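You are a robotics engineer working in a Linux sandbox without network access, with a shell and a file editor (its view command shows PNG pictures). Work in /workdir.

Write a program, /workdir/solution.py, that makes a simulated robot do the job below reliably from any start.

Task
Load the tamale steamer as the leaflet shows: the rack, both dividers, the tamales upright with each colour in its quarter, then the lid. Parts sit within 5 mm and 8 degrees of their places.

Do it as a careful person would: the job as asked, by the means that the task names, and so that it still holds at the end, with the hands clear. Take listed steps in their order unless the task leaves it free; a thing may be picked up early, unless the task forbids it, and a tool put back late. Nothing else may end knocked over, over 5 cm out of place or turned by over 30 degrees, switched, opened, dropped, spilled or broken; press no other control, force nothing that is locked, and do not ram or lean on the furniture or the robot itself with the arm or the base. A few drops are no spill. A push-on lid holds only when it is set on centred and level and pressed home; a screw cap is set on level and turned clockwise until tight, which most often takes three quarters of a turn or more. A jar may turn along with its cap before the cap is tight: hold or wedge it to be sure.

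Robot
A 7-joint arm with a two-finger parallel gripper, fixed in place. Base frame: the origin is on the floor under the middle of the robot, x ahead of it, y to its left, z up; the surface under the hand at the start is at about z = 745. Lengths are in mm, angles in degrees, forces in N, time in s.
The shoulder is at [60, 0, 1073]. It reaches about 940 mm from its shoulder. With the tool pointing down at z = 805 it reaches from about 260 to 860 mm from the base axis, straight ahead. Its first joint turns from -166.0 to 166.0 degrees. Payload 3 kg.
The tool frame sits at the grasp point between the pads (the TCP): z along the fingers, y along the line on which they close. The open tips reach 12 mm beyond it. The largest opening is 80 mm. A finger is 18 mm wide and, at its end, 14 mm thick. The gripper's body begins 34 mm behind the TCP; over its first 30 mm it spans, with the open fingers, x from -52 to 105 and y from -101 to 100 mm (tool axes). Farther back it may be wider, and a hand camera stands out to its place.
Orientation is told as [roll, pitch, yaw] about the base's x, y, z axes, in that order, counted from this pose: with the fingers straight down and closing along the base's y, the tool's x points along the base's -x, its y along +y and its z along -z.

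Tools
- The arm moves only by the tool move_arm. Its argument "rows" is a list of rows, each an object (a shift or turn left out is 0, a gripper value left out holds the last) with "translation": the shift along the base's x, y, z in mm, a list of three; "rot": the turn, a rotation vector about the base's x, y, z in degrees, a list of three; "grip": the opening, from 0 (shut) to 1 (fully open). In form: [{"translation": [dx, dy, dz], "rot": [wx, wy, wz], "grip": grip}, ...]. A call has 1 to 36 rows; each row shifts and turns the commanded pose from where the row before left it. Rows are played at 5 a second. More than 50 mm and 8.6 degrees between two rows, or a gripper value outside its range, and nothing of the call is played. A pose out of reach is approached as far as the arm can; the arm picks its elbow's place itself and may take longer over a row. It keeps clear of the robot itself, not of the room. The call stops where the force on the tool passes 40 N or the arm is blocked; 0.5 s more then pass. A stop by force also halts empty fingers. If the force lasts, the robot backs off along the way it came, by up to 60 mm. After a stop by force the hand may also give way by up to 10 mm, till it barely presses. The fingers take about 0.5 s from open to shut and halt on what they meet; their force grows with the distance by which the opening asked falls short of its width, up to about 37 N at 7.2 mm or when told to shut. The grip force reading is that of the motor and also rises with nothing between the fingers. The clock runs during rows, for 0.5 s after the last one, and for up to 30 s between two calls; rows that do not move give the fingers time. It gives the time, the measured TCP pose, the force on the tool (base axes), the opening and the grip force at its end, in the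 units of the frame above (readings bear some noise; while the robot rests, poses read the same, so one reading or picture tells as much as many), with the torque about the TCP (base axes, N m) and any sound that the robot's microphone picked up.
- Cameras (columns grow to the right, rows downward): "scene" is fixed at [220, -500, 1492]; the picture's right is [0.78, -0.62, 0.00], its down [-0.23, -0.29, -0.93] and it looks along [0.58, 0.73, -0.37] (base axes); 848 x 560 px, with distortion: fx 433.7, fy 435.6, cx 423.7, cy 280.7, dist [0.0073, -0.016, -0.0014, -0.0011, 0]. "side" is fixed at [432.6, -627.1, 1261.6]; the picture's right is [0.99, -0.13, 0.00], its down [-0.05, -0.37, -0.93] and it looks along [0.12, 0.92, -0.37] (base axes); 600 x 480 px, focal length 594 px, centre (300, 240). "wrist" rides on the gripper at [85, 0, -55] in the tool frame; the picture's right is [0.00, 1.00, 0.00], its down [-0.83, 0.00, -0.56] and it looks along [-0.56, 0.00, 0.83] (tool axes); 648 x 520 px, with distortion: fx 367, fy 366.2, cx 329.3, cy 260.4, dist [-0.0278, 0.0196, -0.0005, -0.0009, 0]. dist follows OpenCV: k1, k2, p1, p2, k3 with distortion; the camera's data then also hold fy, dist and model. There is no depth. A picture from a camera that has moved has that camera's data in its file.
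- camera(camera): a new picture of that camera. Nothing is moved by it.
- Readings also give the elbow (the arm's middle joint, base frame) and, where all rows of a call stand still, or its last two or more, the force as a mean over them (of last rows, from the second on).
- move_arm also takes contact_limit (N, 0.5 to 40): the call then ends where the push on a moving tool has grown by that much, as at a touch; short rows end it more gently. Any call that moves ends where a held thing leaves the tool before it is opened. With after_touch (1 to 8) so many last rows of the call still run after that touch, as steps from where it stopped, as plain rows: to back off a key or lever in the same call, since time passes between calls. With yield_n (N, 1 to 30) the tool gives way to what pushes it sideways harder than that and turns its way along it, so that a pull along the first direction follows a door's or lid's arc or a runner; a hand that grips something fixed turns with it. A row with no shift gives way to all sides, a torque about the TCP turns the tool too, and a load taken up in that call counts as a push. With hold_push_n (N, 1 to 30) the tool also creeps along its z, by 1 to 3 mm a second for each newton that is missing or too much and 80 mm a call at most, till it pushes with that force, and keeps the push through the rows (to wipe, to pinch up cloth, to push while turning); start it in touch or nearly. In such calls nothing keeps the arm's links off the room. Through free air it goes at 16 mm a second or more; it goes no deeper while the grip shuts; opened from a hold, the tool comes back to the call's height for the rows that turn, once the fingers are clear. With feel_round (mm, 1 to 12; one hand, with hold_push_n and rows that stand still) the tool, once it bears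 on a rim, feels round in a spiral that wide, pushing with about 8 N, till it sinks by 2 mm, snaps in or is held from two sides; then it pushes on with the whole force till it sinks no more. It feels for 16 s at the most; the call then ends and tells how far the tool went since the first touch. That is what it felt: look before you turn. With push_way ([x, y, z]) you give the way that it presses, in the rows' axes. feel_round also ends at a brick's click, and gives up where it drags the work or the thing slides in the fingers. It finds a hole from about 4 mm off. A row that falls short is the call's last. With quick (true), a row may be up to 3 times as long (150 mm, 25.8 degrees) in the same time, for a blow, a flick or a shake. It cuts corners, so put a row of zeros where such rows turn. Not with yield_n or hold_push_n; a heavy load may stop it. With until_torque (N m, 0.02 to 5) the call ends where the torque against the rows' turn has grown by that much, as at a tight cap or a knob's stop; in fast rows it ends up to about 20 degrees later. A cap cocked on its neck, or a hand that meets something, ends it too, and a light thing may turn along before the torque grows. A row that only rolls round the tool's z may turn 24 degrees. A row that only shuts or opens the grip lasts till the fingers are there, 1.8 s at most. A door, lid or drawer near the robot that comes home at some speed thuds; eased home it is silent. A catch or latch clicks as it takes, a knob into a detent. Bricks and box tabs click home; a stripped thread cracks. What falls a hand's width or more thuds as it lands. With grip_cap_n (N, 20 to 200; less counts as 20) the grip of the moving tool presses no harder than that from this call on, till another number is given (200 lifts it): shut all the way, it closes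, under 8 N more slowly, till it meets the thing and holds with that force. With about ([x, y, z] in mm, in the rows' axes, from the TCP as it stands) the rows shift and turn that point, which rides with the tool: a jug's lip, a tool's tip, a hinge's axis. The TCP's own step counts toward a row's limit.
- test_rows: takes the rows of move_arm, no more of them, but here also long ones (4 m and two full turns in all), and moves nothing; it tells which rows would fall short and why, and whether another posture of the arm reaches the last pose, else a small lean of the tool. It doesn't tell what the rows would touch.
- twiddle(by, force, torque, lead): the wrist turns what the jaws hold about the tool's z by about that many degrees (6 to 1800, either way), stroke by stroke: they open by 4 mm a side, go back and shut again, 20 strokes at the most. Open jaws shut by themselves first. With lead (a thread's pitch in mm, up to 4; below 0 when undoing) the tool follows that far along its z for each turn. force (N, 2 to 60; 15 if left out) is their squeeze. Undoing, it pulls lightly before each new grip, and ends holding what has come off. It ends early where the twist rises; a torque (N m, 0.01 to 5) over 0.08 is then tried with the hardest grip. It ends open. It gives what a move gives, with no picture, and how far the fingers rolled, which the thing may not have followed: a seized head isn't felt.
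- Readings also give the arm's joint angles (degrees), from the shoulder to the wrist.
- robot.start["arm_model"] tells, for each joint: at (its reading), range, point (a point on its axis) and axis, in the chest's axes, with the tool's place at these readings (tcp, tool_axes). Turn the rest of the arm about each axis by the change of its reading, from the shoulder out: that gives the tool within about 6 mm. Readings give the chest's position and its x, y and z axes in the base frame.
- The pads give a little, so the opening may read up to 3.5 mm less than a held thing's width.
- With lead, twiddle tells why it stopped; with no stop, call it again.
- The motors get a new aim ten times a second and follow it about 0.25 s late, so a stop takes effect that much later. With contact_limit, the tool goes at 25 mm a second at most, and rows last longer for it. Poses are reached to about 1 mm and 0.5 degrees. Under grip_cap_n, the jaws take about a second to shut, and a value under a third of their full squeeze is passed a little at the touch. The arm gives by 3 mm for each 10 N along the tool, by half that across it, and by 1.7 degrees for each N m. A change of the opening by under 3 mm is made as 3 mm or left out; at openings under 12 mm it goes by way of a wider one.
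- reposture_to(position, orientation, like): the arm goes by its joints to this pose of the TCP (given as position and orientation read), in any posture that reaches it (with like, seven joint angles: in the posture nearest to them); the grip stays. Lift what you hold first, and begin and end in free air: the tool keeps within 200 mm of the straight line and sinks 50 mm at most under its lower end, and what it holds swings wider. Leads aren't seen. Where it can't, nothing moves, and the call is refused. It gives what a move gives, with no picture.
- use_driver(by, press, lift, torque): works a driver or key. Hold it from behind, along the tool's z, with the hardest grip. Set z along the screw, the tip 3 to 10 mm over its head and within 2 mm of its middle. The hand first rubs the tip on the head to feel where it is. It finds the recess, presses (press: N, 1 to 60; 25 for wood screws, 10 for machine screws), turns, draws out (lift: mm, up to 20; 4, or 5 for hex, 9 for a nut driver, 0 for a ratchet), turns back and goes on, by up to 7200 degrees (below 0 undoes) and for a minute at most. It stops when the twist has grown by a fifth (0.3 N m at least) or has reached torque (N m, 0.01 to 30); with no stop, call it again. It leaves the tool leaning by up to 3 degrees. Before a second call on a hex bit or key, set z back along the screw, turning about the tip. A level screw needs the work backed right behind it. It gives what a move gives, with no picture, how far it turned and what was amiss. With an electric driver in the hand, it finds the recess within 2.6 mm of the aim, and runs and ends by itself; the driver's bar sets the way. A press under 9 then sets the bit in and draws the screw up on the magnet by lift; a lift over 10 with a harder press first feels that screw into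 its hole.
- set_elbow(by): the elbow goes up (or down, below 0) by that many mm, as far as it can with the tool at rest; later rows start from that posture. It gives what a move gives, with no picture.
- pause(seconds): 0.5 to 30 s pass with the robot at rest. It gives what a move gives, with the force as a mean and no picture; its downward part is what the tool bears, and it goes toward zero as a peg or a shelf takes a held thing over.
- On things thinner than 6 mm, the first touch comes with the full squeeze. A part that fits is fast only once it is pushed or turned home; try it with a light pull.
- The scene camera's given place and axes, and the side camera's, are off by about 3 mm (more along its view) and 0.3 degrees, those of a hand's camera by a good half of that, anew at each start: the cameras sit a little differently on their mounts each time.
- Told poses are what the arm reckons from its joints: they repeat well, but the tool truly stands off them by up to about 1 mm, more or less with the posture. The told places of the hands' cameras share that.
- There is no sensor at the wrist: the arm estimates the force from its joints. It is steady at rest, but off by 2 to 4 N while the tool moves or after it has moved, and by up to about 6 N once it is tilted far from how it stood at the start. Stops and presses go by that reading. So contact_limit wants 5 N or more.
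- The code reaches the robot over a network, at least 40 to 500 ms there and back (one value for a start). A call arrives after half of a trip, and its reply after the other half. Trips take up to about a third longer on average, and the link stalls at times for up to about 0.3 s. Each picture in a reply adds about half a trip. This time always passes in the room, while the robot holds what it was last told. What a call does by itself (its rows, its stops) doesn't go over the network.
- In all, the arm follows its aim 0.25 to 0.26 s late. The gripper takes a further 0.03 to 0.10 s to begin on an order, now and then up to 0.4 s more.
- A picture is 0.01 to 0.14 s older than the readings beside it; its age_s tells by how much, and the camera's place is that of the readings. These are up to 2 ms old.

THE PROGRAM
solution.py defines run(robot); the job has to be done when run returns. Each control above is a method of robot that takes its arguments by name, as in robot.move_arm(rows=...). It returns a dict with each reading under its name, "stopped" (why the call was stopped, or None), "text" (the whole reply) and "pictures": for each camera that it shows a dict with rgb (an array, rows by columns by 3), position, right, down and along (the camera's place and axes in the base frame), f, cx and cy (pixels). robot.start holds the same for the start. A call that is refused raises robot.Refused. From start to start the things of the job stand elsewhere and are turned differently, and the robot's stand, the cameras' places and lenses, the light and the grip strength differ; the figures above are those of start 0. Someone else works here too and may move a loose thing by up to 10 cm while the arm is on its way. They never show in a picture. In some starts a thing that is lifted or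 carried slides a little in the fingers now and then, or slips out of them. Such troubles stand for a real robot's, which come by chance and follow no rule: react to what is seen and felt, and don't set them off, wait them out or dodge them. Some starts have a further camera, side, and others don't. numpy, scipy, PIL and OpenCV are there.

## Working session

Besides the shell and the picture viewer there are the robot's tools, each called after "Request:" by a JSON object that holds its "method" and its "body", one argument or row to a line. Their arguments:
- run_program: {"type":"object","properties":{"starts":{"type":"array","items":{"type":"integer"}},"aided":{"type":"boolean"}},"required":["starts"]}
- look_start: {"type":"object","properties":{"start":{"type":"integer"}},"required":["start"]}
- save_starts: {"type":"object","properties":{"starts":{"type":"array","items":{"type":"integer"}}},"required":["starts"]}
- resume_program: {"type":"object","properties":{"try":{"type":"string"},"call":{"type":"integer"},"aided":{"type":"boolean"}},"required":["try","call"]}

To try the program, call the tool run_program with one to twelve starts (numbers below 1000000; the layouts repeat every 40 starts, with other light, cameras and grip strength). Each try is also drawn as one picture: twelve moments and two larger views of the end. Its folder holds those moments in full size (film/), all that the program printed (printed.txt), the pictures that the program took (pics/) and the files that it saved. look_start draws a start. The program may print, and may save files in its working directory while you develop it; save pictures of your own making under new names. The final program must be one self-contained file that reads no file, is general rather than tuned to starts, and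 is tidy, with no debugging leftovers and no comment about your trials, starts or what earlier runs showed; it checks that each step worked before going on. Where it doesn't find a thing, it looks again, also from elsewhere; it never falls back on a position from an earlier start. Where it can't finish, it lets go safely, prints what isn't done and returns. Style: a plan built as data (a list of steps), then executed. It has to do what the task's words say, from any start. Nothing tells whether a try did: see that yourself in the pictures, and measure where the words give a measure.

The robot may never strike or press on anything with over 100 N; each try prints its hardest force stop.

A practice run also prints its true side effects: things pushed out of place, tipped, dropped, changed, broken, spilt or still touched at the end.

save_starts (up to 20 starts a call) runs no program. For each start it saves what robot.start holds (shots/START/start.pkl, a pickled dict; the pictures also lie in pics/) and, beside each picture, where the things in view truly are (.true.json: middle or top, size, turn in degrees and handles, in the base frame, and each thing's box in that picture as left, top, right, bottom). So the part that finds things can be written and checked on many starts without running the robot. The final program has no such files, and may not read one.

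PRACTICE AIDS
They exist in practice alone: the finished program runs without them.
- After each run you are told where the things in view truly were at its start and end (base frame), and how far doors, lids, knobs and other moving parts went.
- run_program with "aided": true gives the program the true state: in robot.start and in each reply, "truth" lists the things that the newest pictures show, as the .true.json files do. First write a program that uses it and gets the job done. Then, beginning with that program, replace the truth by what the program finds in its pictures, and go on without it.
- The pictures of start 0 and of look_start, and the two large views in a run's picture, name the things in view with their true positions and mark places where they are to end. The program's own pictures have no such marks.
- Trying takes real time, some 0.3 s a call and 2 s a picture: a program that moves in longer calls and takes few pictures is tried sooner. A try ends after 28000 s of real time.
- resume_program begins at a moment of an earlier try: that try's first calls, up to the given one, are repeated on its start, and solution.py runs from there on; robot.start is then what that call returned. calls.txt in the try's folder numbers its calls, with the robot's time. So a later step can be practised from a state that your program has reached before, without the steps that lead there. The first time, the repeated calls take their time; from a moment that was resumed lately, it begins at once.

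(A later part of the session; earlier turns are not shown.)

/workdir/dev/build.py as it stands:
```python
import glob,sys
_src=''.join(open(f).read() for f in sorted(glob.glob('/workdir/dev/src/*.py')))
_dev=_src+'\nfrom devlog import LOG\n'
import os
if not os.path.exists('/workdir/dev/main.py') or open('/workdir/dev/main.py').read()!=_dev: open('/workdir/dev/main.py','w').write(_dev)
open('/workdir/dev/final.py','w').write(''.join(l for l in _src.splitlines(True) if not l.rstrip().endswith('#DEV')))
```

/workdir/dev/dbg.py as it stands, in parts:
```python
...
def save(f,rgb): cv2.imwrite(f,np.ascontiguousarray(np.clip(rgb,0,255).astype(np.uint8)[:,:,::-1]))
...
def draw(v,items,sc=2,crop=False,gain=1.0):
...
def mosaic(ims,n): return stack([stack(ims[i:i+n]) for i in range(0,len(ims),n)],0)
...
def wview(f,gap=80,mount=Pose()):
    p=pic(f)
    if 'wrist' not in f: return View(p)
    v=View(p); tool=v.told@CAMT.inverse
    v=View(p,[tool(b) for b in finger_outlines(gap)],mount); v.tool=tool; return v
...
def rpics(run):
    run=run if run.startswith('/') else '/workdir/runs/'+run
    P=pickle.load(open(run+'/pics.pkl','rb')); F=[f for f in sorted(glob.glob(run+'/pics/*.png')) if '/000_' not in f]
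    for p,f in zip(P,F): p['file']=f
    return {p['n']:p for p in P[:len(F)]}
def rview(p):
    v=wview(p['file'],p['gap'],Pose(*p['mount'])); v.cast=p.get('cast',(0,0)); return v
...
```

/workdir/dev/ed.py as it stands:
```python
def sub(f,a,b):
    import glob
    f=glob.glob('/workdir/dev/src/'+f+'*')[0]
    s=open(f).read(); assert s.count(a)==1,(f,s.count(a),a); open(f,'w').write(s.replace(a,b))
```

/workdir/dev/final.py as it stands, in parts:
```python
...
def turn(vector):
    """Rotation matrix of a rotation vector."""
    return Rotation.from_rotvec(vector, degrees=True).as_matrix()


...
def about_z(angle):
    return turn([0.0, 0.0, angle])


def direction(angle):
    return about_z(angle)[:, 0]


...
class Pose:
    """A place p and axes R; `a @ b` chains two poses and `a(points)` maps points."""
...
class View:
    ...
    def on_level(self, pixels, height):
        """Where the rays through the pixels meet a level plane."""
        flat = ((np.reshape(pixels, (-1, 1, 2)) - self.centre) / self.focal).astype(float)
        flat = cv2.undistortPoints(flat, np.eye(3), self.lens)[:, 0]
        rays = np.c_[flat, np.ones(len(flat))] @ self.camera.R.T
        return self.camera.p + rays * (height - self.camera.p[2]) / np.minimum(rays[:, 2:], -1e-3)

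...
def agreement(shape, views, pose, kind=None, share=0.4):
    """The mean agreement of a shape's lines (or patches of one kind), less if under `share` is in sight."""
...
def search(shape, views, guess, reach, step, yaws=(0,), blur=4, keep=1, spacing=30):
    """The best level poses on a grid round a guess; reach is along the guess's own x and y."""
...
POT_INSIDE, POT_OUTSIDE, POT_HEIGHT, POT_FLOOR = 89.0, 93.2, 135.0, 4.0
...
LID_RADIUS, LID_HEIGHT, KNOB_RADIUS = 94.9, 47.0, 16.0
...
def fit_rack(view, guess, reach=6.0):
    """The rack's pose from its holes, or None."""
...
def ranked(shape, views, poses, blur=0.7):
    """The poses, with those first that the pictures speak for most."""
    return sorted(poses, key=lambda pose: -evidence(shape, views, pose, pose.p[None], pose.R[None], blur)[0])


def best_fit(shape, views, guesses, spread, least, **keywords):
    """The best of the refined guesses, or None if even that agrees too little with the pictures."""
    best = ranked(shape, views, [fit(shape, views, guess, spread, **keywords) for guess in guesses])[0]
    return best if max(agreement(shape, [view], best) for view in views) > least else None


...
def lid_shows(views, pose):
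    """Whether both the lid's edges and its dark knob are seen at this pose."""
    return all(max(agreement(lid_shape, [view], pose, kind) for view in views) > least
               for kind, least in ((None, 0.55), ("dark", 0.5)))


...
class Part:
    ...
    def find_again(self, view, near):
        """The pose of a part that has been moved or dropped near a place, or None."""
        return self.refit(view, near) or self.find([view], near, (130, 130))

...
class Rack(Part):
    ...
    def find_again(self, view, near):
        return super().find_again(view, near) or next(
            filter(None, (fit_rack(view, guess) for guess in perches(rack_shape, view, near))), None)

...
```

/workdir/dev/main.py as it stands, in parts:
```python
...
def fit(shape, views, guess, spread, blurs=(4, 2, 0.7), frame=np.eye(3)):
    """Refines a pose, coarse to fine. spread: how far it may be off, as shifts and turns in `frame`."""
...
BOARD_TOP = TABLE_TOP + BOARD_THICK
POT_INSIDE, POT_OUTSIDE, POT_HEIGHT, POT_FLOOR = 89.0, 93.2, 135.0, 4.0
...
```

```bash
cd /workdir; ls runs | tail -15; grep -v '^  mv\|^world' runs/032_start5/log.txt | cut -c1-200 | tail -40; cat dev/dbg.py
```

```text
031_start231
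031_start232
031_start233
031_start234
031_start235
032_start0
032_start25
032_start3
032_start36
032_start37
032_start38
032_start39
032_start5
032_start7
032_start9
[344]   mv [ 341.8  417.1 1093.4] err [21.  23.   0.6] 26.13 F [2.  0.9 2.5] gap 79.70 q [ -6   6  60 109   7  87   8] D544 bend80 roll10 tw-4   
[345]   mv [ 321.2  394.3 1092.8] err [0.4 0.2 0. ] 0.29 F [5.2 3.1 0.2] gap 79.70 q [ -6   6  57 110  12  94  31] D541 bend75 roll14 tw-28   
[348]   mv [ 533.   182.5 1093. ] err [0.1 0.5 0.2] 0.29 F [3.2 1.1 1.3] gap 79.70 q [-19  17  46  96  -8 103   9] D592 bend78 roll1 tw-1   
[349] world pot [499.8 369.5 821.5] yaw -44.9 tilt 0.0 | true [ 0.8 -1.5  0.5] dyaw 0.1 tilt 0 leaflet [-115.7  225.7   -9. ]
[349] world rack NONE
[349] world lower divider [315.9 659.3 799. ] yaw -45.2 tilt 0.0 | true [ 0.9 -1.7  0. ] dyaw -0.2 tilt 0
[349] world upper divider [351.3 694.  799. ] yaw -45.2 tilt 0.0 | true [ 1.3 -2.   0. ] dyaw -0.2 tilt 0
[349] world green tamale [348.4 567.  773. ] yaw -2.1 tilt 90.0 | true [ 1.4 -1.   0. ] dyaw -30.1 tilt 90
[349] world green tamale [607.7 204.6 804. ] yaw 0.0 tilt 0.0 | true [ 0.7 -1.4  0. ] dyaw 29.0 tilt 0
[349] world red tamale [441.8 594.6 804. ] yaw 0.0 tilt 0.0 | true [ 0.8 -1.4  0. ] dyaw 12.0 tilt 0
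[349] world red tamale [177.5 383.2 764. ] yaw -4.3 tilt 90.0 | true [ 1.5 -1.8  0. ] dyaw 14.7 tilt 90
[349] world pink tamale [300.2 617.9 804. ] yaw 0.0 tilt 0.0 | true [-0.8 -1.1  0. ] dyaw -36.0 tilt 0
[349] world pink tamale [642.  278.3 804. ] yaw 0.0 tilt 0.0 | true [ 1.  -1.7  0. ] dyaw -45.0 tilt 0
[349] world yellow tamale [499.2 169.4 804. ] yaw 0.0 tilt 0.0 | true [ 1.2 -1.6  0. ] dyaw -42.0 tilt 0
[349] world yellow tamale [758.8 299.2 804. ] yaw 0.0 tilt 0.0 | true [ 0.8 -1.8  0. ] dyaw 18.0 tilt 0
[349] world lid [730.2 137.9 775.7] yaw -45.0 tilt 2.4 | true [ 2.2 -3.1 -1.3] dyaw 0.0 tilt 0
[351]   mv [ 732.7   23.  1093.3] err [-0.4 -0.4  0.5] 0.36 F [0.9 0.9 1.8] gap 79.70 q [-13  42  39  61 -47 107 -46] D683 bend75 roll12 tw55   
[354]   mv [ 881.3  170.2 1094. ] err [-1.7 -1.   1.2] 1.18 F [ 1.   0.2 -2.1] gap 79.70 q [ -24   58   64   64  -56   54 -166] D676 bend42 roll3 tw191   
[355]   mv [ 882.5  171.8 1093.9] err [-0.5  0.6  1.1] 0.35 F [ 0.  -0.2 -1.3] gap 79.70 q [ -24   58   64   63  -56   54 -167] D677 bend43 roll3 tw192   
[358]   mv [ 635.9  517.5 1093.3] err [ 0.4 -0.2  0.5] 0.27 F [0.7 0.2 0.9] gap 79.70 q [  -1   44   63   84  -66   56 -124] D619 bend37 roll11 tw144   
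[361]   mv [ 288.4  764.9 1093.4] err [-0.6 -0.2  0.6] 0.27 F [-0.3 -0.9 -1.6] gap 79.70 q [  48   51   56   62  -72   78 -100] D679 bend60 roll12 tw111   
[364]   mv [ 169.7  628.9 1093.9] err [18.6 22.7  1.1] 26.57 F [ 3.7  1.9 -0.1] gap 79.70 q [ 31  38  61  82 -12  87  45] D639 bend79 roll11 tw-27   
[365]   mv [ 151.   605.9 1093.7] err [-0.1 -0.3  0.9] 0.22 F [2.7 2.  2.1] gap 79.70 q [28 36 60 86 -2 88 67] D630 bend74 roll15 tw-51   
[366] world pot [499.8 369.5 821.5] yaw -44.9 tilt 0.0 | true [ 0.8 -1.5  0.5] dyaw 0.1 tilt 0 leaflet [-115.7  225.7   -9. ]
[366] world rack NONE
[366] world lower divider [315.9 659.3 799. ] yaw -45.2 tilt 0.0 | true [ 0.9 -1.7  0. ] dyaw -0.2 tilt 0
[366] world upper divider [351.3 694.  799. ] yaw -45.2 tilt 0.0 | true [ 1.3 -2.   0. ] dyaw -0.2 tilt 0
[366] world green tamale [348.8 566.2 773. ] yaw -2.1 tilt 90.0 | true [ 1.8 -1.8  0. ] dyaw -30.1 tilt 90
[366] world green tamale [608.3 204.2 804. ] yaw 0.0 tilt 0.0 | true [ 1.3 -1.8  0. ] dyaw 29.0 tilt 0
[366] world red tamale [442.  594.5 804. ] yaw 0.0 tilt 0.0 | true [ 1.  -1.5  0. ] dyaw 12.0 tilt 0
[366] world red tamale [177.5 383.2 764. ] yaw -4.3 tilt 90.0 | true [ 1.5 -1.8  0. ] dyaw 14.7 tilt 90
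[366] world pink tamale [301.  618.2 804. ] yaw 0.0 tilt 0.0 | true [-0.  -0.8  0. ] dyaw -36.0 tilt 0
[366] world pink tamale [642.3 277.6 804. ] yaw 0.0 tilt 0.0 | true [ 1.3 -2.4  0. ] dyaw -45.0 tilt 0
[366] world yellow tamale [499.1 168.9 804. ] yaw 0.0 tilt 0.0 | true [ 1.1 -2.1  0. ] dyaw -42.0 tilt 0
[366] world yellow tamale [759.6 299.2 804. ] yaw 0.0 tilt 0.0 | true [ 1.6 -1.8  0. ] dyaw 18.0 tilt 0
[366] world lid [730.2 137.9 775.7] yaw -45.0 tilt 2.4 | true [ 2.2 -3.1 -1.3] dyaw 0.0 tilt 0
[366] relocated rack NONE
[366] SETBACK the rack is not in sight
[367]   mv [ 150.5  606.2 1134.4] err [-0.5  0.3  0.7] 0.10 F [1.5 2.8 0.1] gap 79.70 q [29 34 61 81 -1 93 68] D645 bend73 roll15 tw-53   
[367] end real 1297.82 cpu 218.95
import sys,json,glob,pickle,numpy as np,cv2
sys.path.insert(0,'/workdir/dev')
exec(open('/workdir/dev/build.py').read())
from main import *
from cam import stack,grid
def pic(f):
    f=f.replace('.png','').replace('.json','')
    d=json.load(open(f+'.json')); d['rgb']=cv2.imread(f+'.png')[:,:,::-1].copy(); return d
def save(f,rgb): cv2.imwrite(f,np.ascontiguousarray(np.clip(rgb,0,255).astype(np.uint8)[:,:,::-1]))
def warp(v,o,ex,ey,xr,yr,res):
    X,Y=np.meshgrid(np.arange(*xr,res),np.arange(*yr,res))
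    uv=v.project(np.array(o)+X[...,None]*np.array(ex)+Y[...,None]*np.array(ey)).astype(np.float32)
    return cv2.remap(v.rgb,uv[...,0],uv[...,1],cv2.INTER_CUBIC)
def draw(v,items,sc=2,crop=False,gain=1.0):
    im=cv2.resize(np.clip(v.rgb*gain,0,255).astype(np.uint8),None,fx=sc,fy=sc,interpolation=cv2.INTER_CUBIC); U=[]
    for shape,pose in items:
        for f in shape(pose.inverse(v.camera.p)):
            uv=(v.project(pose(f.points))+.5)*sc-.5; U.append(uv)
            c=(0,255,0) if isinstance(f,Lines) else (255,0,255) if f.weight>0 else (0,255,255)
            for u in uv: cv2.circle(im,(int(round(u[0]*8)),int(round(u[1]*8))),8,c,-1,cv2.LINE_AA,3)
    if crop and U:
        U=np.concatenate(U); a=np.maximum(U.min(0)-25,0).astype(int); b=(U.max(0)+25).astype(int); im=im[a[1]:b[1],a[0]:b[0]]
    return im
def mosaic(ims,n): return stack([stack(ims[i:i+n]) for i in range(0,len(ims),n)],0)
def dataset(run):
    L=json.load(open(run+'/log.json')); F=[f for f in sorted(glob.glob(run+'/pics/*.png')) if '/000_' not in f]
    assert len(L)==len(F),(len(L),len(F))
    for l,f in zip(L,F): l['file']=f
    return L
_cz=np.array([-0.563,0,0.8264]); CAMT=Pose([85,0,-55],np.c_[[0,1,0],np.cross(_cz,[0,1,0]),_cz])
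def wview(f,gap=80,mount=Pose()):
    p=pic(f)
    if 'wrist' not in f: return View(p)
    v=View(p); tool=v.told@CAMT.inverse
    v=View(p,[tool(b) for b in finger_outlines(gap)],mount); v.tool=tool; return v
def tpose(t):
    return Pose(np.array(t['centre'])-UP*t['size'][2]/2,about_z(t['yaw']))
def tget(L,n):
    return [t for t in L if n in t['name']]
np.set_printoptions(precision=2,suppress=True,linewidth=200)
def mount(s):
    M=pickle.load(open('/workdir/dev/mounts.pkl','rb')); return Pose(*M[s])
def rpics(run):
    run=run if run.startswith('/') else '/workdir/runs/'+run
    P=pickle.load(open(run+'/pics.pkl','rb')); F=[f for f in sorted(glob.glob(run+'/pics/*.png')) if '/000_' not in f]
    for p,f in zip(P,F): p['file']=f
    return {p['n']:p for p in P[:len(F)]}
def rview(p):
    v=wview(p['file'],p['gap'],Pose(*p['mount'])); v.cast=p.get('cast',(0,0)); return v
def shape_of(name):
    w=name.split()
    return {'rack':rack_shape,'pot':pot_shape,'lid':lid_shape,'divider':divider_shape}.get(w[-1]) or tamale_shape(w[0])
def show(items,out='/workdir/dev/m1.png',n=2,sc=1.2,marks=True):
    ims=[]
    for run,k in items:
        p=rpics(run)[k]; v=rview(p)
        it=[(shape_of(f['name']),Pose(*(f['pose'] or f['guess']))) for f in p.get('fits',[]) if (f['pose'] or f['guess'])] if marks else []
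        im=draw(v,it,sc); cv2.putText(im,f'{run} {k}',(5,18),0,0.55,(255,255,0),2); ims.append(im)
    while len(ims)%n: ims.append(ims[0]*0)
    save(out,mosaic(ims,n))
```

```bash
cd /workdir; grep -v '  mv\|world' runs/032_start5/log.txt | cut -c1-200 | tail -30; ls runs/032_start5/pics | head -50; ls runs/032_start5
```

```text
[0] == find the board
[3] cast [-0.7  0.1]
[3] == find the parts
[14] == measure the hand camera
[23] mount [-0.5 -0.2 -1.3] [-0.1  0.  -0. ] 0.31
[23] == measure the pot
[27] pot [499.8 369.5 821.5] yaw -44.9 tilt 0.0 | true [ 0.8 -1.5  0.5] dyaw 0.1 tilt 0 moved [0.2 0.5 0. ] q 0.71
[27] == put the rack in
[28] grip rack load [0. 0. 0.] 1.26 [ 0.  0. 75.] D432 bend20 roll4 tw-30
[30] hover rack [162.1 528.  785.3] yaw -34.7 tilt 5.2 | true [ 1.1 -2.  -0.7] dyaw 0.3 tilt 5 moved [0.3 0.7 1.4]
[38] FORCED drop rack 114.62
[40] SETBACK the rack slipped out of the fingers
[82] relocated rack NONE
[82] SETBACK the rack is not in sight
[124] relocated rack NONE
[124] SETBACK the rack is not in sight
[165] relocated rack NONE
[165] SETBACK the rack is not in sight
[203] relocated rack NONE
[203] SETBACK the rack is not in sight
[245] relocated rack NONE
[245] SETBACK the rack is not in sight
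[286] relocated rack NONE
[286] SETBACK the rack is not in sight
[324] relocated rack NONE
[324] SETBACK the rack is not in sight
[366] relocated rack NONE
[366] SETBACK the rack is not in sight
[367] end real 1297.82 cpu 218.95
000_scene.json
000_scene.png
000_side.json
000_side.png
000_wrist.json
000_wrist.png
004_wrist.json
004_wrist.png
009_wrist.json
009_wrist.png
014_wrist.json
014_wrist.png
017_wrist.json
017_wrist.png
022_wrist.json
022_wrist.png
026_wrist.json
026_wrist.png
030_wrist.json
030_wrist.png
035_wrist.json
035_wrist.png
039_wrist.json
039_wrist.png
057_wrist.json
057_wrist.png
061_wrist.json
061_wrist.png
065_wrist.json
065_wrist.png
068_wrist.json
068_wrist.png
072_wrist.json
072_wrist.png
076_wrist.json
076_wrist.png
081_wrist.json
081_wrist.png
084_wrist.json
084_wrist.png
088_wrist.json
088_wrist.png
092_wrist.json
092_wrist.png
095_wrist.json
095_wrist.png
098_wrist.json
098_wrist.png
102_wrist.json
102_wrist.png
calls.txt
film
film.png
log.txt
pics
pics.pkl
printed.txt
solution.py
```

View /workdir/runs/032_start5/pics/057_wrist.png

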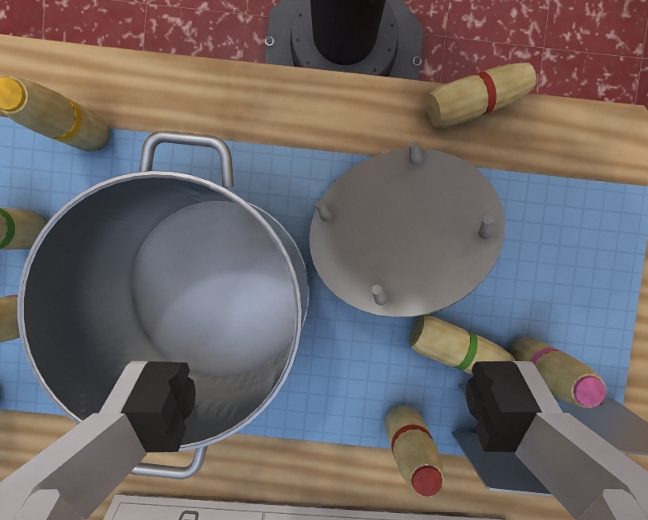

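```bash
cd /workdir; for s in 7 9 37 39 0 3; do echo "--- $s"; grep -v '  mv\|world' runs/032_start$s/log.txt | sed -n '/put the lid on/,$p' | cut -c1-170 | head -32; done
```

```text
--- 7
--- 9
[350] == put the lid on
[351] grip lid load [0. 0. 0.] 2.21 [ 0.  0. 43.] D682 bend55 roll3 tw77
[353] hover lid NONE 
[365] relocated lid [ 182.6 -751.8  778.5] yaw -135.0 tilt 0.5 | true [-2.4  0.2  1.5] dyaw -1.0 tilt 0
[366] grip lid load [0. 0. 0.] 1.93 [ 0.  0. 43.] D679 bend55 roll0 tw6
[368] hover lid [ 184.3 -751.6  777.5] yaw 0.0 tilt 0.0 | true [-0.7  0.4  0.5] dyaw 44.0 tilt 0 moved [ 1.6 -0.  -1. ]
[376] FORCED drop lid 187.15
[378] SETBACK the lid slipped out of the fingers
[383] relocated lid [ 218.7 -708.3  777.5] yaw 0.0 tilt 0.0 | true [-1.3  1.7  0.5] dyaw -43.0 tilt 0
[386] pot [ 340.6 -567.1  821.5] yaw -133.4 tilt 0.0 | true [-2.4  0.9  0.5] dyaw -0.4 tilt 0 moved [-0.2 -0.1  0. ] q 0.51
[387] grip lid load [0. 0. 0.] 1.84 [ 0.  0. 43.] D642 bend47 roll0 tw92
[389] hover lid [ 219.1 -707.6  777.5] yaw 0.0 tilt 0.0 | true [-0.9  2.4  0.5] dyaw -43.0 tilt 0 moved [0.5 0.7 0. ]
[397] FORCED drop lid 5.19
[399] SETBACK the lid slipped out of the fingers
[404] relocated lid [ 336.9 -569.3  907.1] yaw -12.9 tilt 3.1 | true [-1.1  0.7 -2.9] dyaw -42.9 tilt 3
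[410] check lid [ 336.1 -569.3  909.2] yaw -12.9 tilt 2.6 | true [-1.9  0.7 -0.8] dyaw -42.9 tilt 3 inpot [  5.8  -1.9 131.8] 30.5
[411] grip lid load [0. 0. 0.] 0.19 [ 0.  0. 43.] D546 bend47 roll2 tw153
[413] hover lid [ 336.  -568.6  910.3] yaw -12.9 tilt 2.5 | true [-2.   1.4  0.3] dyaw -42.9 tilt 3 moved [-0.1  0.9  1.1]
[422] held lid [ 339.  -567.1  936.8] yaw -13.4 tilt 0.4 | true [-2.   1.9  1.8] dyaw -42.4 tilt 0 slid [-0.5  1.3 -2.1] [-0.3  0.2 -0. ]
[430] check lid [ 341.2 -568.3  904.9] yaw -13.4 tilt 0.2 | true [-1.8  0.7 -0.1] dyaw -42.4 tilt 0 inpot [  0.4   1.3 127.4] 30.0
[430] end real 1395.71 cpu 95.32
--- 37
[313] == put the lid on
[314] grip lid load [0. 0. 0.] 1.75 [ 0.  0. 43.] D661 bend56 roll2 tw28
[316] hover lid [ 615.6 -464.9  777.5] yaw 0.0 tilt 0.0 | true [0.6 0.1 0.5] dyaw 0.0 tilt 0 moved [-0.6 -1.7 -0.5]
[324] FORCED drop lid 26.82
[326] SETBACK the lid slipped out of the fingers
[331] relocated lid [ 612.9 -166.7  911.4] yaw 0.0 tilt 1.5 | true [-1.1  0.3 -0.6] dyaw 0.0 tilt 0
[337] check lid [ 613.1 -166.6  913.4] yaw 0.0 tilt 0.6 | true [-0.9  0.4  1.4] dyaw 0.0 tilt 0 inpot [ 27.3  -0.8 135.9] -0.0
[338] grip lid load [0. 0. 0.] 0.16 [ 0.  0. 43.] D492 bend44 roll0 tw2
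[340] hover lid [ 614.4 -166.9  914.5] yaw 0.0 tilt 0.3 | true [0.4 0.1 2.5] dyaw 0.0 tilt 0 moved [ 1.2 -0.2  1.1]
[349] held lid [ 613.2 -140.5  935.9] yaw 0.3 tilt 0.3 | true [ 0.2 -0.5  2.9] dyaw 0.3 tilt 0 slid [ 0.3 -0.7 -1.3] [0.1 0.1 0. ]
[357] check lid [ 613.9 -139.8  906.2] yaw 0.0 tilt 0.4 | true [-1.1  0.2  1.2] dyaw 0.0 tilt 0 inpot [  0.3  -0.  128.7] 0.0
[357] end real 1239.78 cpu 78.82
--- 39
--- 0
[518] == put the lid on
[519] grip lid load [0. 0. 0.] 2.53 [ 0.  0. 43.] D682 bend60 roll2 tw72
[521] hover lid [805.5  69.5 777.5] yaw 0.0 tilt 0.0 | true [-0.5  3.5  0.5] dyaw -44.0 tilt 0 moved [-0.4  0.2 -0.7]
[529] FORCED drop lid 45.30
[531] SETBACK the lid slipped out of the fingers
[536] relocated lid [573.7 298.3 881.6] yaw 0.0 tilt 4.4 | true [-91.3 113.3  40.6] dyaw 10.0 tilt 57
[543] check lid [578.5 297.3 886.2] yaw -0.1 tilt 3.4 | true [-86.5 112.3  45.2] dyaw 9.9 tilt 57 inpot [  0.7  -0.4 108.8] -44.5
[544] grip lid load [0. 0. 0.] 0.24 [ 0.  0. 43.] D505 bend41 roll3 tw79
[546] hover lid [576.2 303.7 894.7] yaw -0.1 tilt 1.2 | true [-88.8 118.7  53.7] dyaw 9.9 tilt 57 moved [-2.3  5.5  8.4]
[552] SETBACK the fingers missed the lid
[557] relocated lid [579.2 299.4 882.7] yaw -0.1 tilt 0.3 | true [-85.8 114.4  41.7] dyaw 9.9 tilt 57
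[563] check lid NONE 
[563] SETBACK the lid was not in its place
[567] relocated lid [580.1 299.  882.8] yaw -0.1 tilt 1.6 | true [-84.9 114.   41.8] dyaw 9.9 tilt 57
[573] check lid [579.7 299.  886.6] yaw -0.1 tilt 2.1 | true [-85.3 114.   45.6] dyaw 9.9 tilt 57 inpot [  0.5   0.6 109.1] -44.5
[574] grip lid load [0. 0. 0.] 0.27 [ 0.  0. 43.] D518 bend45 roll2 tw77
[576] hover lid NONE 
[579] relocated lid [580.  298.9 882.4] yaw -0.1 tilt 2.0 | true [-85.  113.9  41.4] dyaw 9.9 tilt 57
[580] grip lid load [0. 0. 0.] 1.59 [ 0.  0. 43.] D517 bend44 roll2 tw-43
[582] hover lid NONE 
[585] relocated lid [579.6 298.9 882.6] yaw -0.1 tilt 1.8 | true [-85.4 113.9  41.6] dyaw 9.9 tilt 57
[586] grip lid load [0. 0. 0.] 1.48 [ 0.  0. 43.] D517 bend44 roll1 tw137
[588] hover lid NONE 
[591] relocated lid [579.8 298.8 882.4] yaw -0.1 tilt 1.9 | true [-85.2 113.8  41.4] dyaw 9.9 tilt 57
[592] grip lid load [0. 0. 0.] 2.63 [ 0.  0. 43.] D517 bend44 roll1 tw17
[594] hover lid NONE 
[597] relocated lid [579.9 299.  882.4] yaw -0.1 tilt 1.9 | true [-85.1 114.   41.4] dyaw 9.9 tilt 57
[597] SETBACK the lid was not found in its place
[601] relocated lid [579.7 299.3 882.7] yaw -0.1 tilt 1.7 | true [-85.3 114.3  41.7] dyaw 9.9 tilt 57
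[607] check lid NONE 
[607] SETBACK the lid was not in its place
[611] relocated lid [579.6 299.1 882.7] yaw -0.1 tilt 1.6 | true [-85.4 114.1  41.7] dyaw 9.9 tilt 57
--- 3
[426] == put the lid on
[427] grip lid load [0. 0. 0.] 1.77 [ 0.  0. 43.] D615 bend45 roll1 tw26
[429] hover lid [749.3  72.5 777.5] yaw 0.0 tilt 0.0 | true [1.3 1.5 0.5] dyaw 44.0 tilt 0 moved [-0.7  1.8  2. ]
[437] FORCED drop lid 185.04
[439] SETBACK the lid slipped out of the fingers
[444] relocated lid [634.9 175.3 777.5] yaw 0.0 tilt 0.0 | true [-0.1  0.3  0.5] dyaw -40.0 tilt 0
[447] pot [498.6 301.5 821.5] yaw -44.8 tilt 0.0 | true [-0.4  1.5  0.5] dyaw 0.2 tilt 0 moved [-0.  -0.1  0. ] q 0.58
[448] grip lid load [0. 0. 0.] 1.84 [ 0.  0. 43.] D518 bend31 roll0 tw-17
[450] hover lid [636.1 175.8 777.5] yaw 0.0 tilt 0.0 | true [1.1 0.8 0.5] dyaw -40.0 tilt 0 moved [1.2 0.5 0. ]
[458] FORCED drop lid 120.78
[460] SETBACK the lid slipped out of the fingers
[502] relocated lid NONE
[502] SETBACK the lid is not in sight
[542] relocated lid NONE
[542] SETBACK the lid is not in sight
[581] relocated lid NONE
[581] SETBACK the lid is not in sight
[619] relocated lid NONE
[619] SETBACK the lid is not in sight
[659] relocated lid NONE
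[659] SETBACK the lid is not in sight
[698] relocated lid NONE
[698] SETBACK the lid is not in sight
[736] relocated lid NONE
[736] SETBACK the lid is not in sight
[737] end real 2283.19 cpu 169.54
```

```bash
cd /workdir/dev; cat > t15.py <<'EOF'
from dbg import *
import os
rows=[]
for run in sorted(glob.glob('/workdir/runs/02[2-69]_start*')+glob.glob('/workdir/runs/032_start*')):
    if not os.path.exists(run+'/pics.pkl'): continue
    try: P=rpics(run)
    except Exception as e: print(run,e); continue
    for n,p in P.items():
        for f in p.get('fits',[]):
            if f['name']=='lid' and f['pose'] and f.get('kind',f.get('tag'))!='held':
                v=rview(p); pose=Pose(*f['pose'])
                rows.append((os.path.basename(run),n,{k:f[k] for k in f if k not in('pose','guess','name','true','truth')}.__repr__()[:40],agreement(lid_shape,[v],pose),agreement(lid_shape,[v],pose,'dark')))
rows.sort(key=lambda r:r[4])
print(len(rows))
for r in rows[:25]: print(r)
rows.sort(key=lambda r:r[3])
print()
for r in rows[:15]: print(r)
EOF
python3 t15.py
```

```text
106
('026_start69', 352, "{'tag': 'hover'}", np.float64(0.7315632936433268), np.float32(0.62481326))
('023_start45', 285, "{'tag': 'hover'}", np.float64(0.6633881829171548), np.float32(0.63197476))
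('026_start71', 344, "{'tag': 'check'}", np.float64(1.2111988299789318), np.float32(0.64337075))
('032_start0', 546, "{'tag': 'hover'}", np.float64(0.5095899208057081), np.float32(0.6784725))
('022_start32', 327, "{'tag': 'check'}", np.float64(1.2285289349814028), np.float32(0.67928475))
('024_start67', 332, "{'tag': 'hover'}", np.float64(0.5769699845430731), np.float32(0.68190145))
('032_start9', 410, "{'tag': 'check'}", np.float64(1.19408826906428), np.float32(0.68985915))
('032_start9', 430, "{'tag': 'check'}", np.float64(1.2370292754445857), np.float32(0.694392))
('026_start130', 380, "{'tag': 'check'}", np.float64(1.273709856669682), np.float32(0.7060224))
('023_start60', 391, "{'tag': 'hover'}", np.float64(1.0890102125699055), np.float32(0.72797203))
('032_start0', 573, "{'tag': 'check'}", np.float64(0.5056727746207459), np.float32(0.7459055))
('032_start0', 543, "{'tag': 'check'}", np.float64(0.5141874306908901), np.float32(0.7459907))
('022_start18', 341, "{'tag': 'hover'}", np.float64(0.9171327239991608), np.float32(0.74998826))
('032_start0', 521, "{'tag': 'hover'}", np.float64(0.8848115173266268), np.float32(0.75074553))
('024_start66', 315, "{'tag': 'hover'}", np.float64(0.7350708138342554), np.float32(0.7622827))
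('024_start64', 352, "{'tag': 'hover'}", np.float64(0.7761505861064026), np.float32(0.7724968))
('022_start28', 320, "{'tag': 'hover'}", np.float64(0.923552314969296), np.float32(0.78600764))
('024_start10', 360, "{'tag': 'check'}", np.float64(1.2200292475756944), np.float32(0.78795445))
('032_start37', 340, "{'tag': 'hover'}", np.float64(1.137981640265771), np.float32(0.80841017))
('023_start49', 310, "{'tag': 'hover'}", np.float64(1.0803803358733113), np.float32(0.82790756))
('024_start68', 341, "{'tag': 'hover'}", np.float64(0.7229255169522032), np.float32(0.8296343))
('023_start49', 327, "{'tag': 'check'}", np.float64(1.2919943373021936), np.float32(0.842264))
('032_start37', 316, "{'tag': 'hover'}", np.float64(0.5749147574858638), np.float32(0.8515593))
('032_start9', 389, "{'tag': 'hover'}", np.float64(1.0167735697872913), np.float32(0.8518484))
('022_start19', 283, "{'tag': 'hover'}", np.float64(0.7890512899346599), np.float32(0.8523325))

('032_start0', 573, "{'tag': 'check'}", np.float64(0.5056727746207459), np.float32(0.7459055))
('032_start0', 546, "{'tag': 'hover'}", np.float64(0.5095899208057081), np.float32(0.6784725))
('032_start0', 543, "{'tag': 'check'}", np.float64(0.5141874306908901), np.float32(0.7459907))
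('026_start79', 287, "{'tag': 'hover'}", np.float64(0.5352534679607455), np.float32(0.9976509))
('023_start37', 285, "{'tag': 'hover'}", np.float64(0.5727817777780857), np.float32(0.86504287))
('032_start37', 316, "{'tag': 'hover'}", np.float64(0.5749147574858638), np.float32(0.8515593))
('024_start67', 332, "{'tag': 'hover'}", np.float64(0.5769699845430731), np.float32(0.68190145))
('022_start33', 284, "{'tag': 'hover'}", np.float64(0.5817514814491533), np.float32(1.0))
('026_start70', 287, "{'tag': 'hover'}", np.float64(0.5881419099775893), np.float32(0.99991226))
('026_start75', 329, "{'tag': 'hover'}", np.float64(0.5983135434814959), np.float32(1.0))
('024_start65', 297, "{'tag': 'hover'}", np.float64(0.6400595108960367), np.float32(0.9999955))
('026_start70', 307, "{'tag': 'hover'}", np.float64(0.6423826436119703), np.float32(0.9999999))
('023_start41', 297, "{'tag': 'hover'}", np.float64(0.6576315227207127), np.float32(1.0))
('023_start45', 285, "{'tag': 'hover'}", np.float64(0.6633881829171548), np.float32(0.63197476))
('026_start76', 377, "{'tag': 'hover'}", np.float64(0.7030607098941869), np.float32(0.99999934))
```

```bash
cd /workdir/dev; cat > t15.py <<'EOF'
from dbg import *
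import os
rows=[]
for run in sorted(glob.glob('/workdir/runs/01[4-9]_start*')+glob.glob('/workdir/runs/02[0-69]_start*')+glob.glob('/workdir/runs/032_start*')):
    if not os.path.exists(run+'/pics.pkl'): continue
    try: P=rpics(run)
    except Exception as e: print(run,e); continue
    for n,p in P.items():
        for f in p.get('fits',[]):
            if f['name']=='lid' and f['pose'] and f.get('tag')!='held' and f['pose'][0][2]>800:
                v=rview(p); pose=Pose(*f['pose'])
                rows.append((os.path.basename(run),n,f.get('tag'),round(float(agreement(lid_shape,[v],pose)),2),round(float(agreement(lid_shape,[v],pose,'dark')),2)))
rows.sort(key=lambda r:r[3])
print(len(rows))
for r in rows[:14]: print(r)
EOF
python3 t15.py
```

```text
69
('032_start0', 543, 'check', 0.51, 0.75)
('032_start0', 546, 'hover', 0.51, 0.68)
('032_start0', 573, 'check', 0.51, 0.75)
('022_start25', 356, 'check', 0.98, 1.0)
('016_start13', 349, 'check', 1.0, 1.0)
('023_start60', 408, 'check', 1.06, 1.0)
('024_start64', 369, 'check', 1.1, 1.0)
('032_start9', 413, 'hover', 1.1, 0.94)
('032_start37', 340, 'hover', 1.14, 0.81)
('016_start4', 350, 'check', 1.16, 0.69)
('021_start15', 303, 'check', 1.16, 1.0)
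('022_start18', 358, 'check', 1.16, 1.0)
('022_start28', 337, 'check', 1.17, 1.0)
('017_start11', 331, 'check', 1.18, 1.0)
```

```bash
cd /workdir; grep -n 'lid' runs/032_start0/calls.txt | head -3; sed -n 1,5p runs/032_start0/calls.txt; cat dev/devlog.py | head -90; cat dev/t14.py
```

```text
1 2.1 s test_rows
2 7.8 s move_arm
3 8.0 s camera
4 8.6 s test_rows
5 16.7 s move_arm
import numpy as np, pickle, json, time
np.set_printoptions(precision=1,suppress=True,linewidth=200)
class Log:
    def __init__(s): s.f=None; s.n=0; s.truth=None; s.pics=[]; s.job=None; s.t0=time.time(); s.seen={}
    def say(s,*a):
        if s.f is None: s.f=open('log.txt','a')
        s.f.write(f'[{s.n}] '+' '.join(f'{x:.2f}' if isinstance(x,(float,np.floating)) else str(x) for x in a)+'\n'); s.f.flush()
    def move(s,arm,r,goal,opt):
        import main as M
        R=M.Rotation.from_euler('xyz',r['orientation'],degrees=True).as_matrix()@M.DOWN
        s.say('  mv',np.array(r['position']),'err',np.array(r['position'])-goal.p,float(np.linalg.norm(M.turn_of(R@goal.R.T))),'F',np.array(r['force']),'gap',r['finger_gap'],'q',np.round(r['joint angles']).astype(int),s.post(arm.links.posture(M.Pose(r['position'],R))),opt or '',('STOP '+r['stopped'][:110]) if r['stopped'] else '', ('SOUND '+str(r.get('sound')) if 'sound' in r else ''), *[k for k in r if k not in KNOWN])
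    def post(s,a): return f'D{a.stretch:.0f} bend{a.bend:.0f} roll{a.roll:.0f} tw{a.twist:.0f}'
    def true(s,name,p):
        c=[t for t in (s.truth or []) if all(w in t['name'] for w in name.split())]
        return min(c,key=lambda t:np.linalg.norm(np.array(t['centre'])-p)) if c else None
    def cmp(s,name,pose):
        if pose is None: return 'NONE'
        h={'rack':36,'divider':45,'tamale':50,'lid':23.5,'pot':67.5}[name.split()[-1]]; c=pose((0,0,h)); t=s.true(name,c)
        out=f'{c} yaw {pose.yaw:.1f} tilt {pose.tilt:.1f}'
        if t: out+=f" | true {c-t['centre']} dyaw {(pose.yaw-t['yaw']+45)%90-45:.1f} tilt {t['tilt']}"
        return out
    def keep(s,**k):
        if s.pics: s.pics[-1].setdefault('fits',[]).append(k); pickle.dump(s.pics,open('pics.pkl','wb'))
    def part(s,tag,part,view,pose,arm=None):
        import main as M
        x=''
        if pose is not None:
            if arm is not None:
                a=arm.pose.inverse@pose; x=f'slid {a((0,0,50))-arm.in_hand((0,0,50))} {M.turn_of(a.R@arm.in_hand.R.T)}'
            elif tag in('check','slot'): r=s.job.pot.inverse@pose; x=f'inpot {r.p} {M.wrap(r.yaw,90):.1f}'
            elif part.pose: x=f'moved {pose.p-part.pose.p}'
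        s.say(tag,part.name,s.cmp(part.name,pose),x)
        g=(arm.pose@arm.in_hand) if arm else part.pose
        s.keep(tag=tag,name=part.name,pose=None if pose is None else (pose.p,pose.R),guess=None if g is None else (g.p,g.R))
    def pot(s,job,view,pose):
        import main as M
        s.say('pot',s.cmp('pot',pose),'' if pose is None else f'moved {pose.p-job.pot.p} q {M.agreement(M.pot_shape,[view],pose):.2f}')
        s.keep(tag='pot',name='pot',pose=None if pose is None else (pose.p,pose.R),guess=(job.pot.p,job.pot.R))
    def world(s,job):
        s.truth=[t for L in s.seen.values() for t in L]
        s.say('world pot',s.cmp('pot',job.pot),'leaflet',job.leaflet and job.board.inverse(job.leaflet.p))
        for p in job.parts:
            if not p.loaded: s.say('world',p.name,s.cmp(p.name,p.pose))
KNOWN={"joints allow a turn about the tool's z of",'mean force','stopped','text','time_s','position','orientation','force','torque','finger_gap','gripper_force','joint angles','elbow','chest position','chest axes','pictures','truth'}
LOG=Log()
class Rec:
    def __init__(s,robot): s.r=robot; s.start=robot.start; s.Refused=robot.Refused
    def __getattr__(s,k):
        f=getattr(s.r,k)
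        def g(**kw):
            r=f(**kw); LOG.n+=1
            if k=='camera':
                LOG.truth=r.get('truth'); LOG.seen[LOG.n]=LOG.truth or []; a=LOG.job.arm
                LOG.pics.append(dict(n=LOG.n,cam=kw['camera'],truth=LOG.truth,gap=a.gap,tool=(a.pose.p,a.pose.R),mount=(a.mount.p,a.mount.R),cast=a.cast,held=a.held and a.held.name,in_hand=a.held and (a.in_hand.p,a.in_hand.R)))
            if k=='test_rows' and 'fall short' in r['text']: LOG.say('  test',r['text'][:200])
            return r
        return g
from dbg import *
def after(run,word,k=-1):
    n=[int(l[1:l.index(']')]) for l in open(f'/workdir/runs/{run}/log.txt') if 'FORCED drop '+word in l][k]
    return run,min(x for x in rpics(run) if x>n)
I=[after('032_start5','rack'),after('032_start38','rack'),after('032_start25','rack'),after('032_start36','rack'),after('032_start0','lid'),after('032_start3','lid')]
print(I); show(I,n=3,sc=0.8,marks=False)
```

```bash
cd /workdir/dev; cat > t16.py <<'EOF'
from dbg import *
import os,time
def first_after(run,word,k=-1):
    n=[int(l[1:l.index(']')]) for l in open(f'/workdir/runs/{run}/log.txt') if 'FORCED drop '+word in l][k]
    calls=[int(l.split()[0]) for l in open(f'/workdir/runs/{run}/calls.txt') if 'camera' in l]
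    F=[f for f in sorted(glob.glob(f'/workdir/runs/{run}/pics/*.png'),key=lambda f:int(os.path.basename(f).split('_')[0])) if '/000_' not in f]
    i=next(i for i,c in enumerate(calls) if c>n)
    return F[i] if i<len(F) else None
for run in ('032_start0','032_start3'):
    print(run,first_after(run,'lid'),len(glob.glob(f'/workdir/runs/{run}/pics/*.png')))
EOF
python3 t16.py; ls /workdir/runs/032_start3/pics | tail -4; ls /workdir/runs/032_start0/pics | tail -4;  grep -c camera /workdir/runs/032_start0/calls.txt
```

```text
032_start0 /workdir/runs/032_start0/pics/589_wrist.png 130
032_start3 /workdir/runs/032_start3/pics/518_wrist.png 167
793_wrist.json
793_wrist.png
797_wrist.json
797_wrist.png
700_wrist.json
700_wrist.png
703_wrist.json
703_wrist.png
127
```

```bash
cd /workdir/dev; cat > t16.py <<'EOF'
from dbg import *
import time
def perches2(shape, view, near, sizes=(20,40,60), reach=130):
    tilts = [np.zeros(3)] + [size * direction(way) for size in sizes for way in range(0, 360, 30)]
    guesses = [search(shape, [view], Pose((*near.p[:2], BOARD_TOP + height), turn(tilt)), (reach, reach), 10)[0]
               for height in np.linspace(0, POT_HEIGHT, 7) for tilt in tilts]
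    return ranked(shape, [view], [fit(shape, [view], guess, (6, 6, 12, 8, 8, 0)) for guess in ranked(shape, [view], guesses, 4)[:8]])
ims=[]
for f in ('/workdir/runs/032_start0/pics/589_wrist.png','/workdir/runs/032_start3/pics/518_wrist.png'):
    v=wview(f); near=Pose(v.on_level(v.centre,BOARD_TOP+(130 if 'start0' in f else 0))[0])
    t=time.time(); ps=perches2(lid_shape,v,near); print(time.time()-t)
    for p in ps: print(p.p,round(p.tilt),round(float(agreement(lid_shape,[v],p)),2),round(float(agreement(lid_shape,[v],p,'dark')),2))
    ims.append(draw(v,[(lid_shape,ps[0])],1.2))
save('m1.png',mosaic(ims,2))
EOF
python3 t16.py
```

```text
7.215636253356934
[577.45 300.07 856.37] 17 0.55 0.77
[577.6  300.29 856.76] 17 0.55 0.74
[571.79 295.57 882.27] 13 0.47 1.0
[574.48 306.1  879.21] 19 0.41 0.9
[574.15 306.16 880.19] 19 0.39 0.96
[639.94 314.03 677.09] 54 0.39 0.99
[610.27 275.61 790.53] 51 0.34 0.78
[607.37 273.44 813.78] 54 0.33 0.7
7.017032623291016
[570.9  234.14 830.75] 60 0.49 0.9
[570.93 234.14 830.55] 60 0.49 0.9
[505.   292.3  857.75] 43 0.46 0.82
[493.63 291.45 880.7 ] 10 0.43 1.0
[499.86 285.71 872.05] 37 0.36 0.97
[508.24 299.29 869.51] 33 0.35 1.0
[508.39 299.23 869.6 ] 33 0.35 1.0
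[511.19 288.02 825.18] 44 0.3 0.98
```

View /workdir/dev/m1.png

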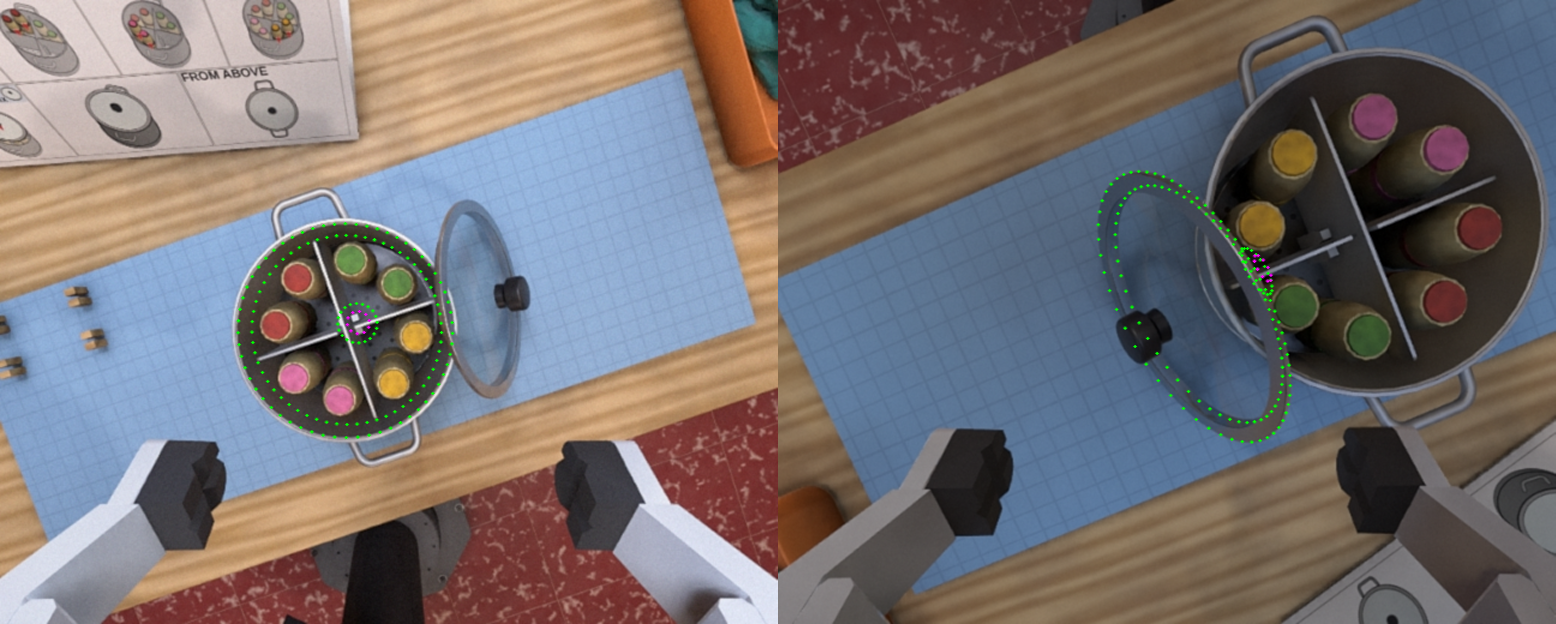

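```bash
cd /workdir/dev
cat > /tmp/e.py <<'EOF'
import sys; sys.path.insert(0,'/workdir/dev')
from ed import sub
sub('35','''def lid_shows(views, pose):
    """Whether both the lid's edges and its dark knob are seen at this pose."""
    return all(max(agreement(lid_shape, [view], pose, kind) for view in views) > least
               for kind, least in ((None, 0.55), ("dark", 0.5)))


def find_lid(views, near, reach):
    guesses = search(lid_shape, views, near, reach, 8, keep=3, spacing=60)
    lid = best_fit(lid_shape, views, guesses, (4, 4, 3, 1.5, 1.5, 0), 0)
    return lid if lid and lid_shows(views, lid) else None


def perches(shape, view, near):
    """The likeliest poses of a round part that rests on other things near a place, raised or tilted."""
    tilts = [np.zeros(3)] + [size * direction(way) for size in (20, 40) for way in range(0, 360, 45)]
    guesses = [search(shape, [view], Pose((*near.p[:2], BOARD_TOP + height), turn(tilt)), (110, 110), 10)[0]
               for height in np.linspace(0, POT_HEIGHT, 7) for tilt in tilts]
    return ranked(shape, [view], [fit(shape, [view], guess, (6, 6, 12, 8, 8, 0)) for guess in ranked(shape, [view], guesses, 4)[:8]])
''','''def find_perched_rack(view, near):
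    """The pose of a rack that rests on other things near a place, raised or tilted, or None."""
    tilts = [np.zeros(3)] + [size * direction(way) for size in (20, 40) for way in range(0, 360, 45)]
    guesses = [search(rack_shape, [view], Pose((*near.p[:2], BOARD_TOP + height), turn(tilt)), (110, 110), 10)[0]
               for height in np.linspace(0, POT_HEIGHT, 7) for tilt in tilts]
    guesses = [fit(rack_shape, [view], guess, (6, 6, 12, 8, 8, 0)) for guess in ranked(rack_shape, [view], guesses, 4)[:8]]
    return next(filter(None, (fit_rack(view, guess) for guess in ranked(rack_shape, [view], guesses))), None)


def fit_lid(views, guesses, spread, least):
    """The lid's pose, or None. Up on the pot it has to show clearly, as the bare rim looks much like it."""
    on_pot = guesses[0].p[2] > BOARD_TOP + POT_HEIGHT - 25
    return best_fit(lid_shape, views, guesses, spread, 0.75 if on_pot else least)


def find_lid(views, near, reach):
    lid = fit_lid(views, search(lid_shape, views, near, reach, 8, keep=3, spacing=60), (4, 4, 3, 1.5, 1.5, 0), 0.55)
    return lid if lid and max(agreement(lid_shape, [view], lid, "dark") for view in views) > 0.5 else None


def find_leaning_lid(view, pot):
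    """The pose of a lid that stands on its edge and leans on the pot's rim, or None."""
    edges = [Pose((POT_OUTSIDE + POT_HEIGHT / np.tan(np.radians(tilt)), 0, 0), turn([0, tilt, 0])) for tilt in range(46, 80, 3)]
    guesses = [pot @ Pose(R=about_z(way)) @ edge @ Pose((-LID_RADIUS, 0, 0)) for way in range(0, 360, 3) for edge in edges]
    return fit_lid([view], ranked(lid_shape, [view], guesses, 4)[:4], (4, 4, 3, 3, 3, 3), 0.5)
''')
sub('45','''    def find_again(self, view, near):
        """The pose of a part that has been moved or dropped near a place, or None."""''','''    def find_again(self, view, near, pot):
        """The pose of a part that has been moved or dropped near a place, or None."""''')
sub('45','''    def find_again(self, view, near):
        return super().find_again(view, near) or next(
            filter(None, (fit_rack(view, guess) for guess in perches(rack_shape, view, near))), None)
''','''    def find_again(self, view, near, pot):
        return super().find_again(view, near, pot) or find_perched_rack(view, near)
''')
sub('45','''    def find_again(self, view, near):
        return super().find_again(view, near) or next(
            (pose for pose in perches(lid_shape, view, near) if lid_shows([view], pose)), None)
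''','''    def find_again(self, view, near, pot):
        return super().find_again(view, near, pot) or find_leaning_lid(view, pot)
''')
sub('45','''        pose = best_fit(lid_shape, [view], [guess], (3, 3, 2, 1, 1, 0), 0.5)
''','''        pose = fit_lid([view], [guess], (3, 3, 2, 1, 1, 0), 0.5)
''')
sub('60','part.find_again(view, near)','part.find_again(view, near, self.pot)')
EOF
python3 /tmp/e.py; python3 build.py
cat > t16.py <<'EOF'
from dbg import *
import time
ims=[]
for f,pot in (('/workdir/runs/032_start0/pics/589_wrist.png',Pose((579.0,298.5,754))),('/workdir/runs/032_start3/pics/518_wrist.png',Pose((498.6,301.5,754)))):
    v=wview(f)
    t=time.time(); p=find_leaning_lid(v,pot); print(time.time()-t)
    if p: print(p((0,0,23.5)),round(p.tilt),round(float(agreement(lid_shape,[v],p)),2),round(float(agreement(lid_shape,[v],p,'dark')),2))
    ims.append(draw(v,[(lid_shape,p)] if p else [],1.2))
save('m1.png',mosaic(ims,2))
EOF
python3 t16.py; grep 'pot \[' ../runs/032_start0/log.txt | tail -1
```

```text
1.3161799907684326
[486.08 201.7  848.7 ] 71 0.78 0.0
1.2677826881408691
[414.37 198.49 847.62] 70 0.84 0.0
[573] check lid [579.7 299.  886.6] yaw -0.1 tilt 2.1 | true [-85.3 114.   45.6] dyaw 9.9 tilt 57 inpot [  0.5   0.6 109.1] -44.5
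```

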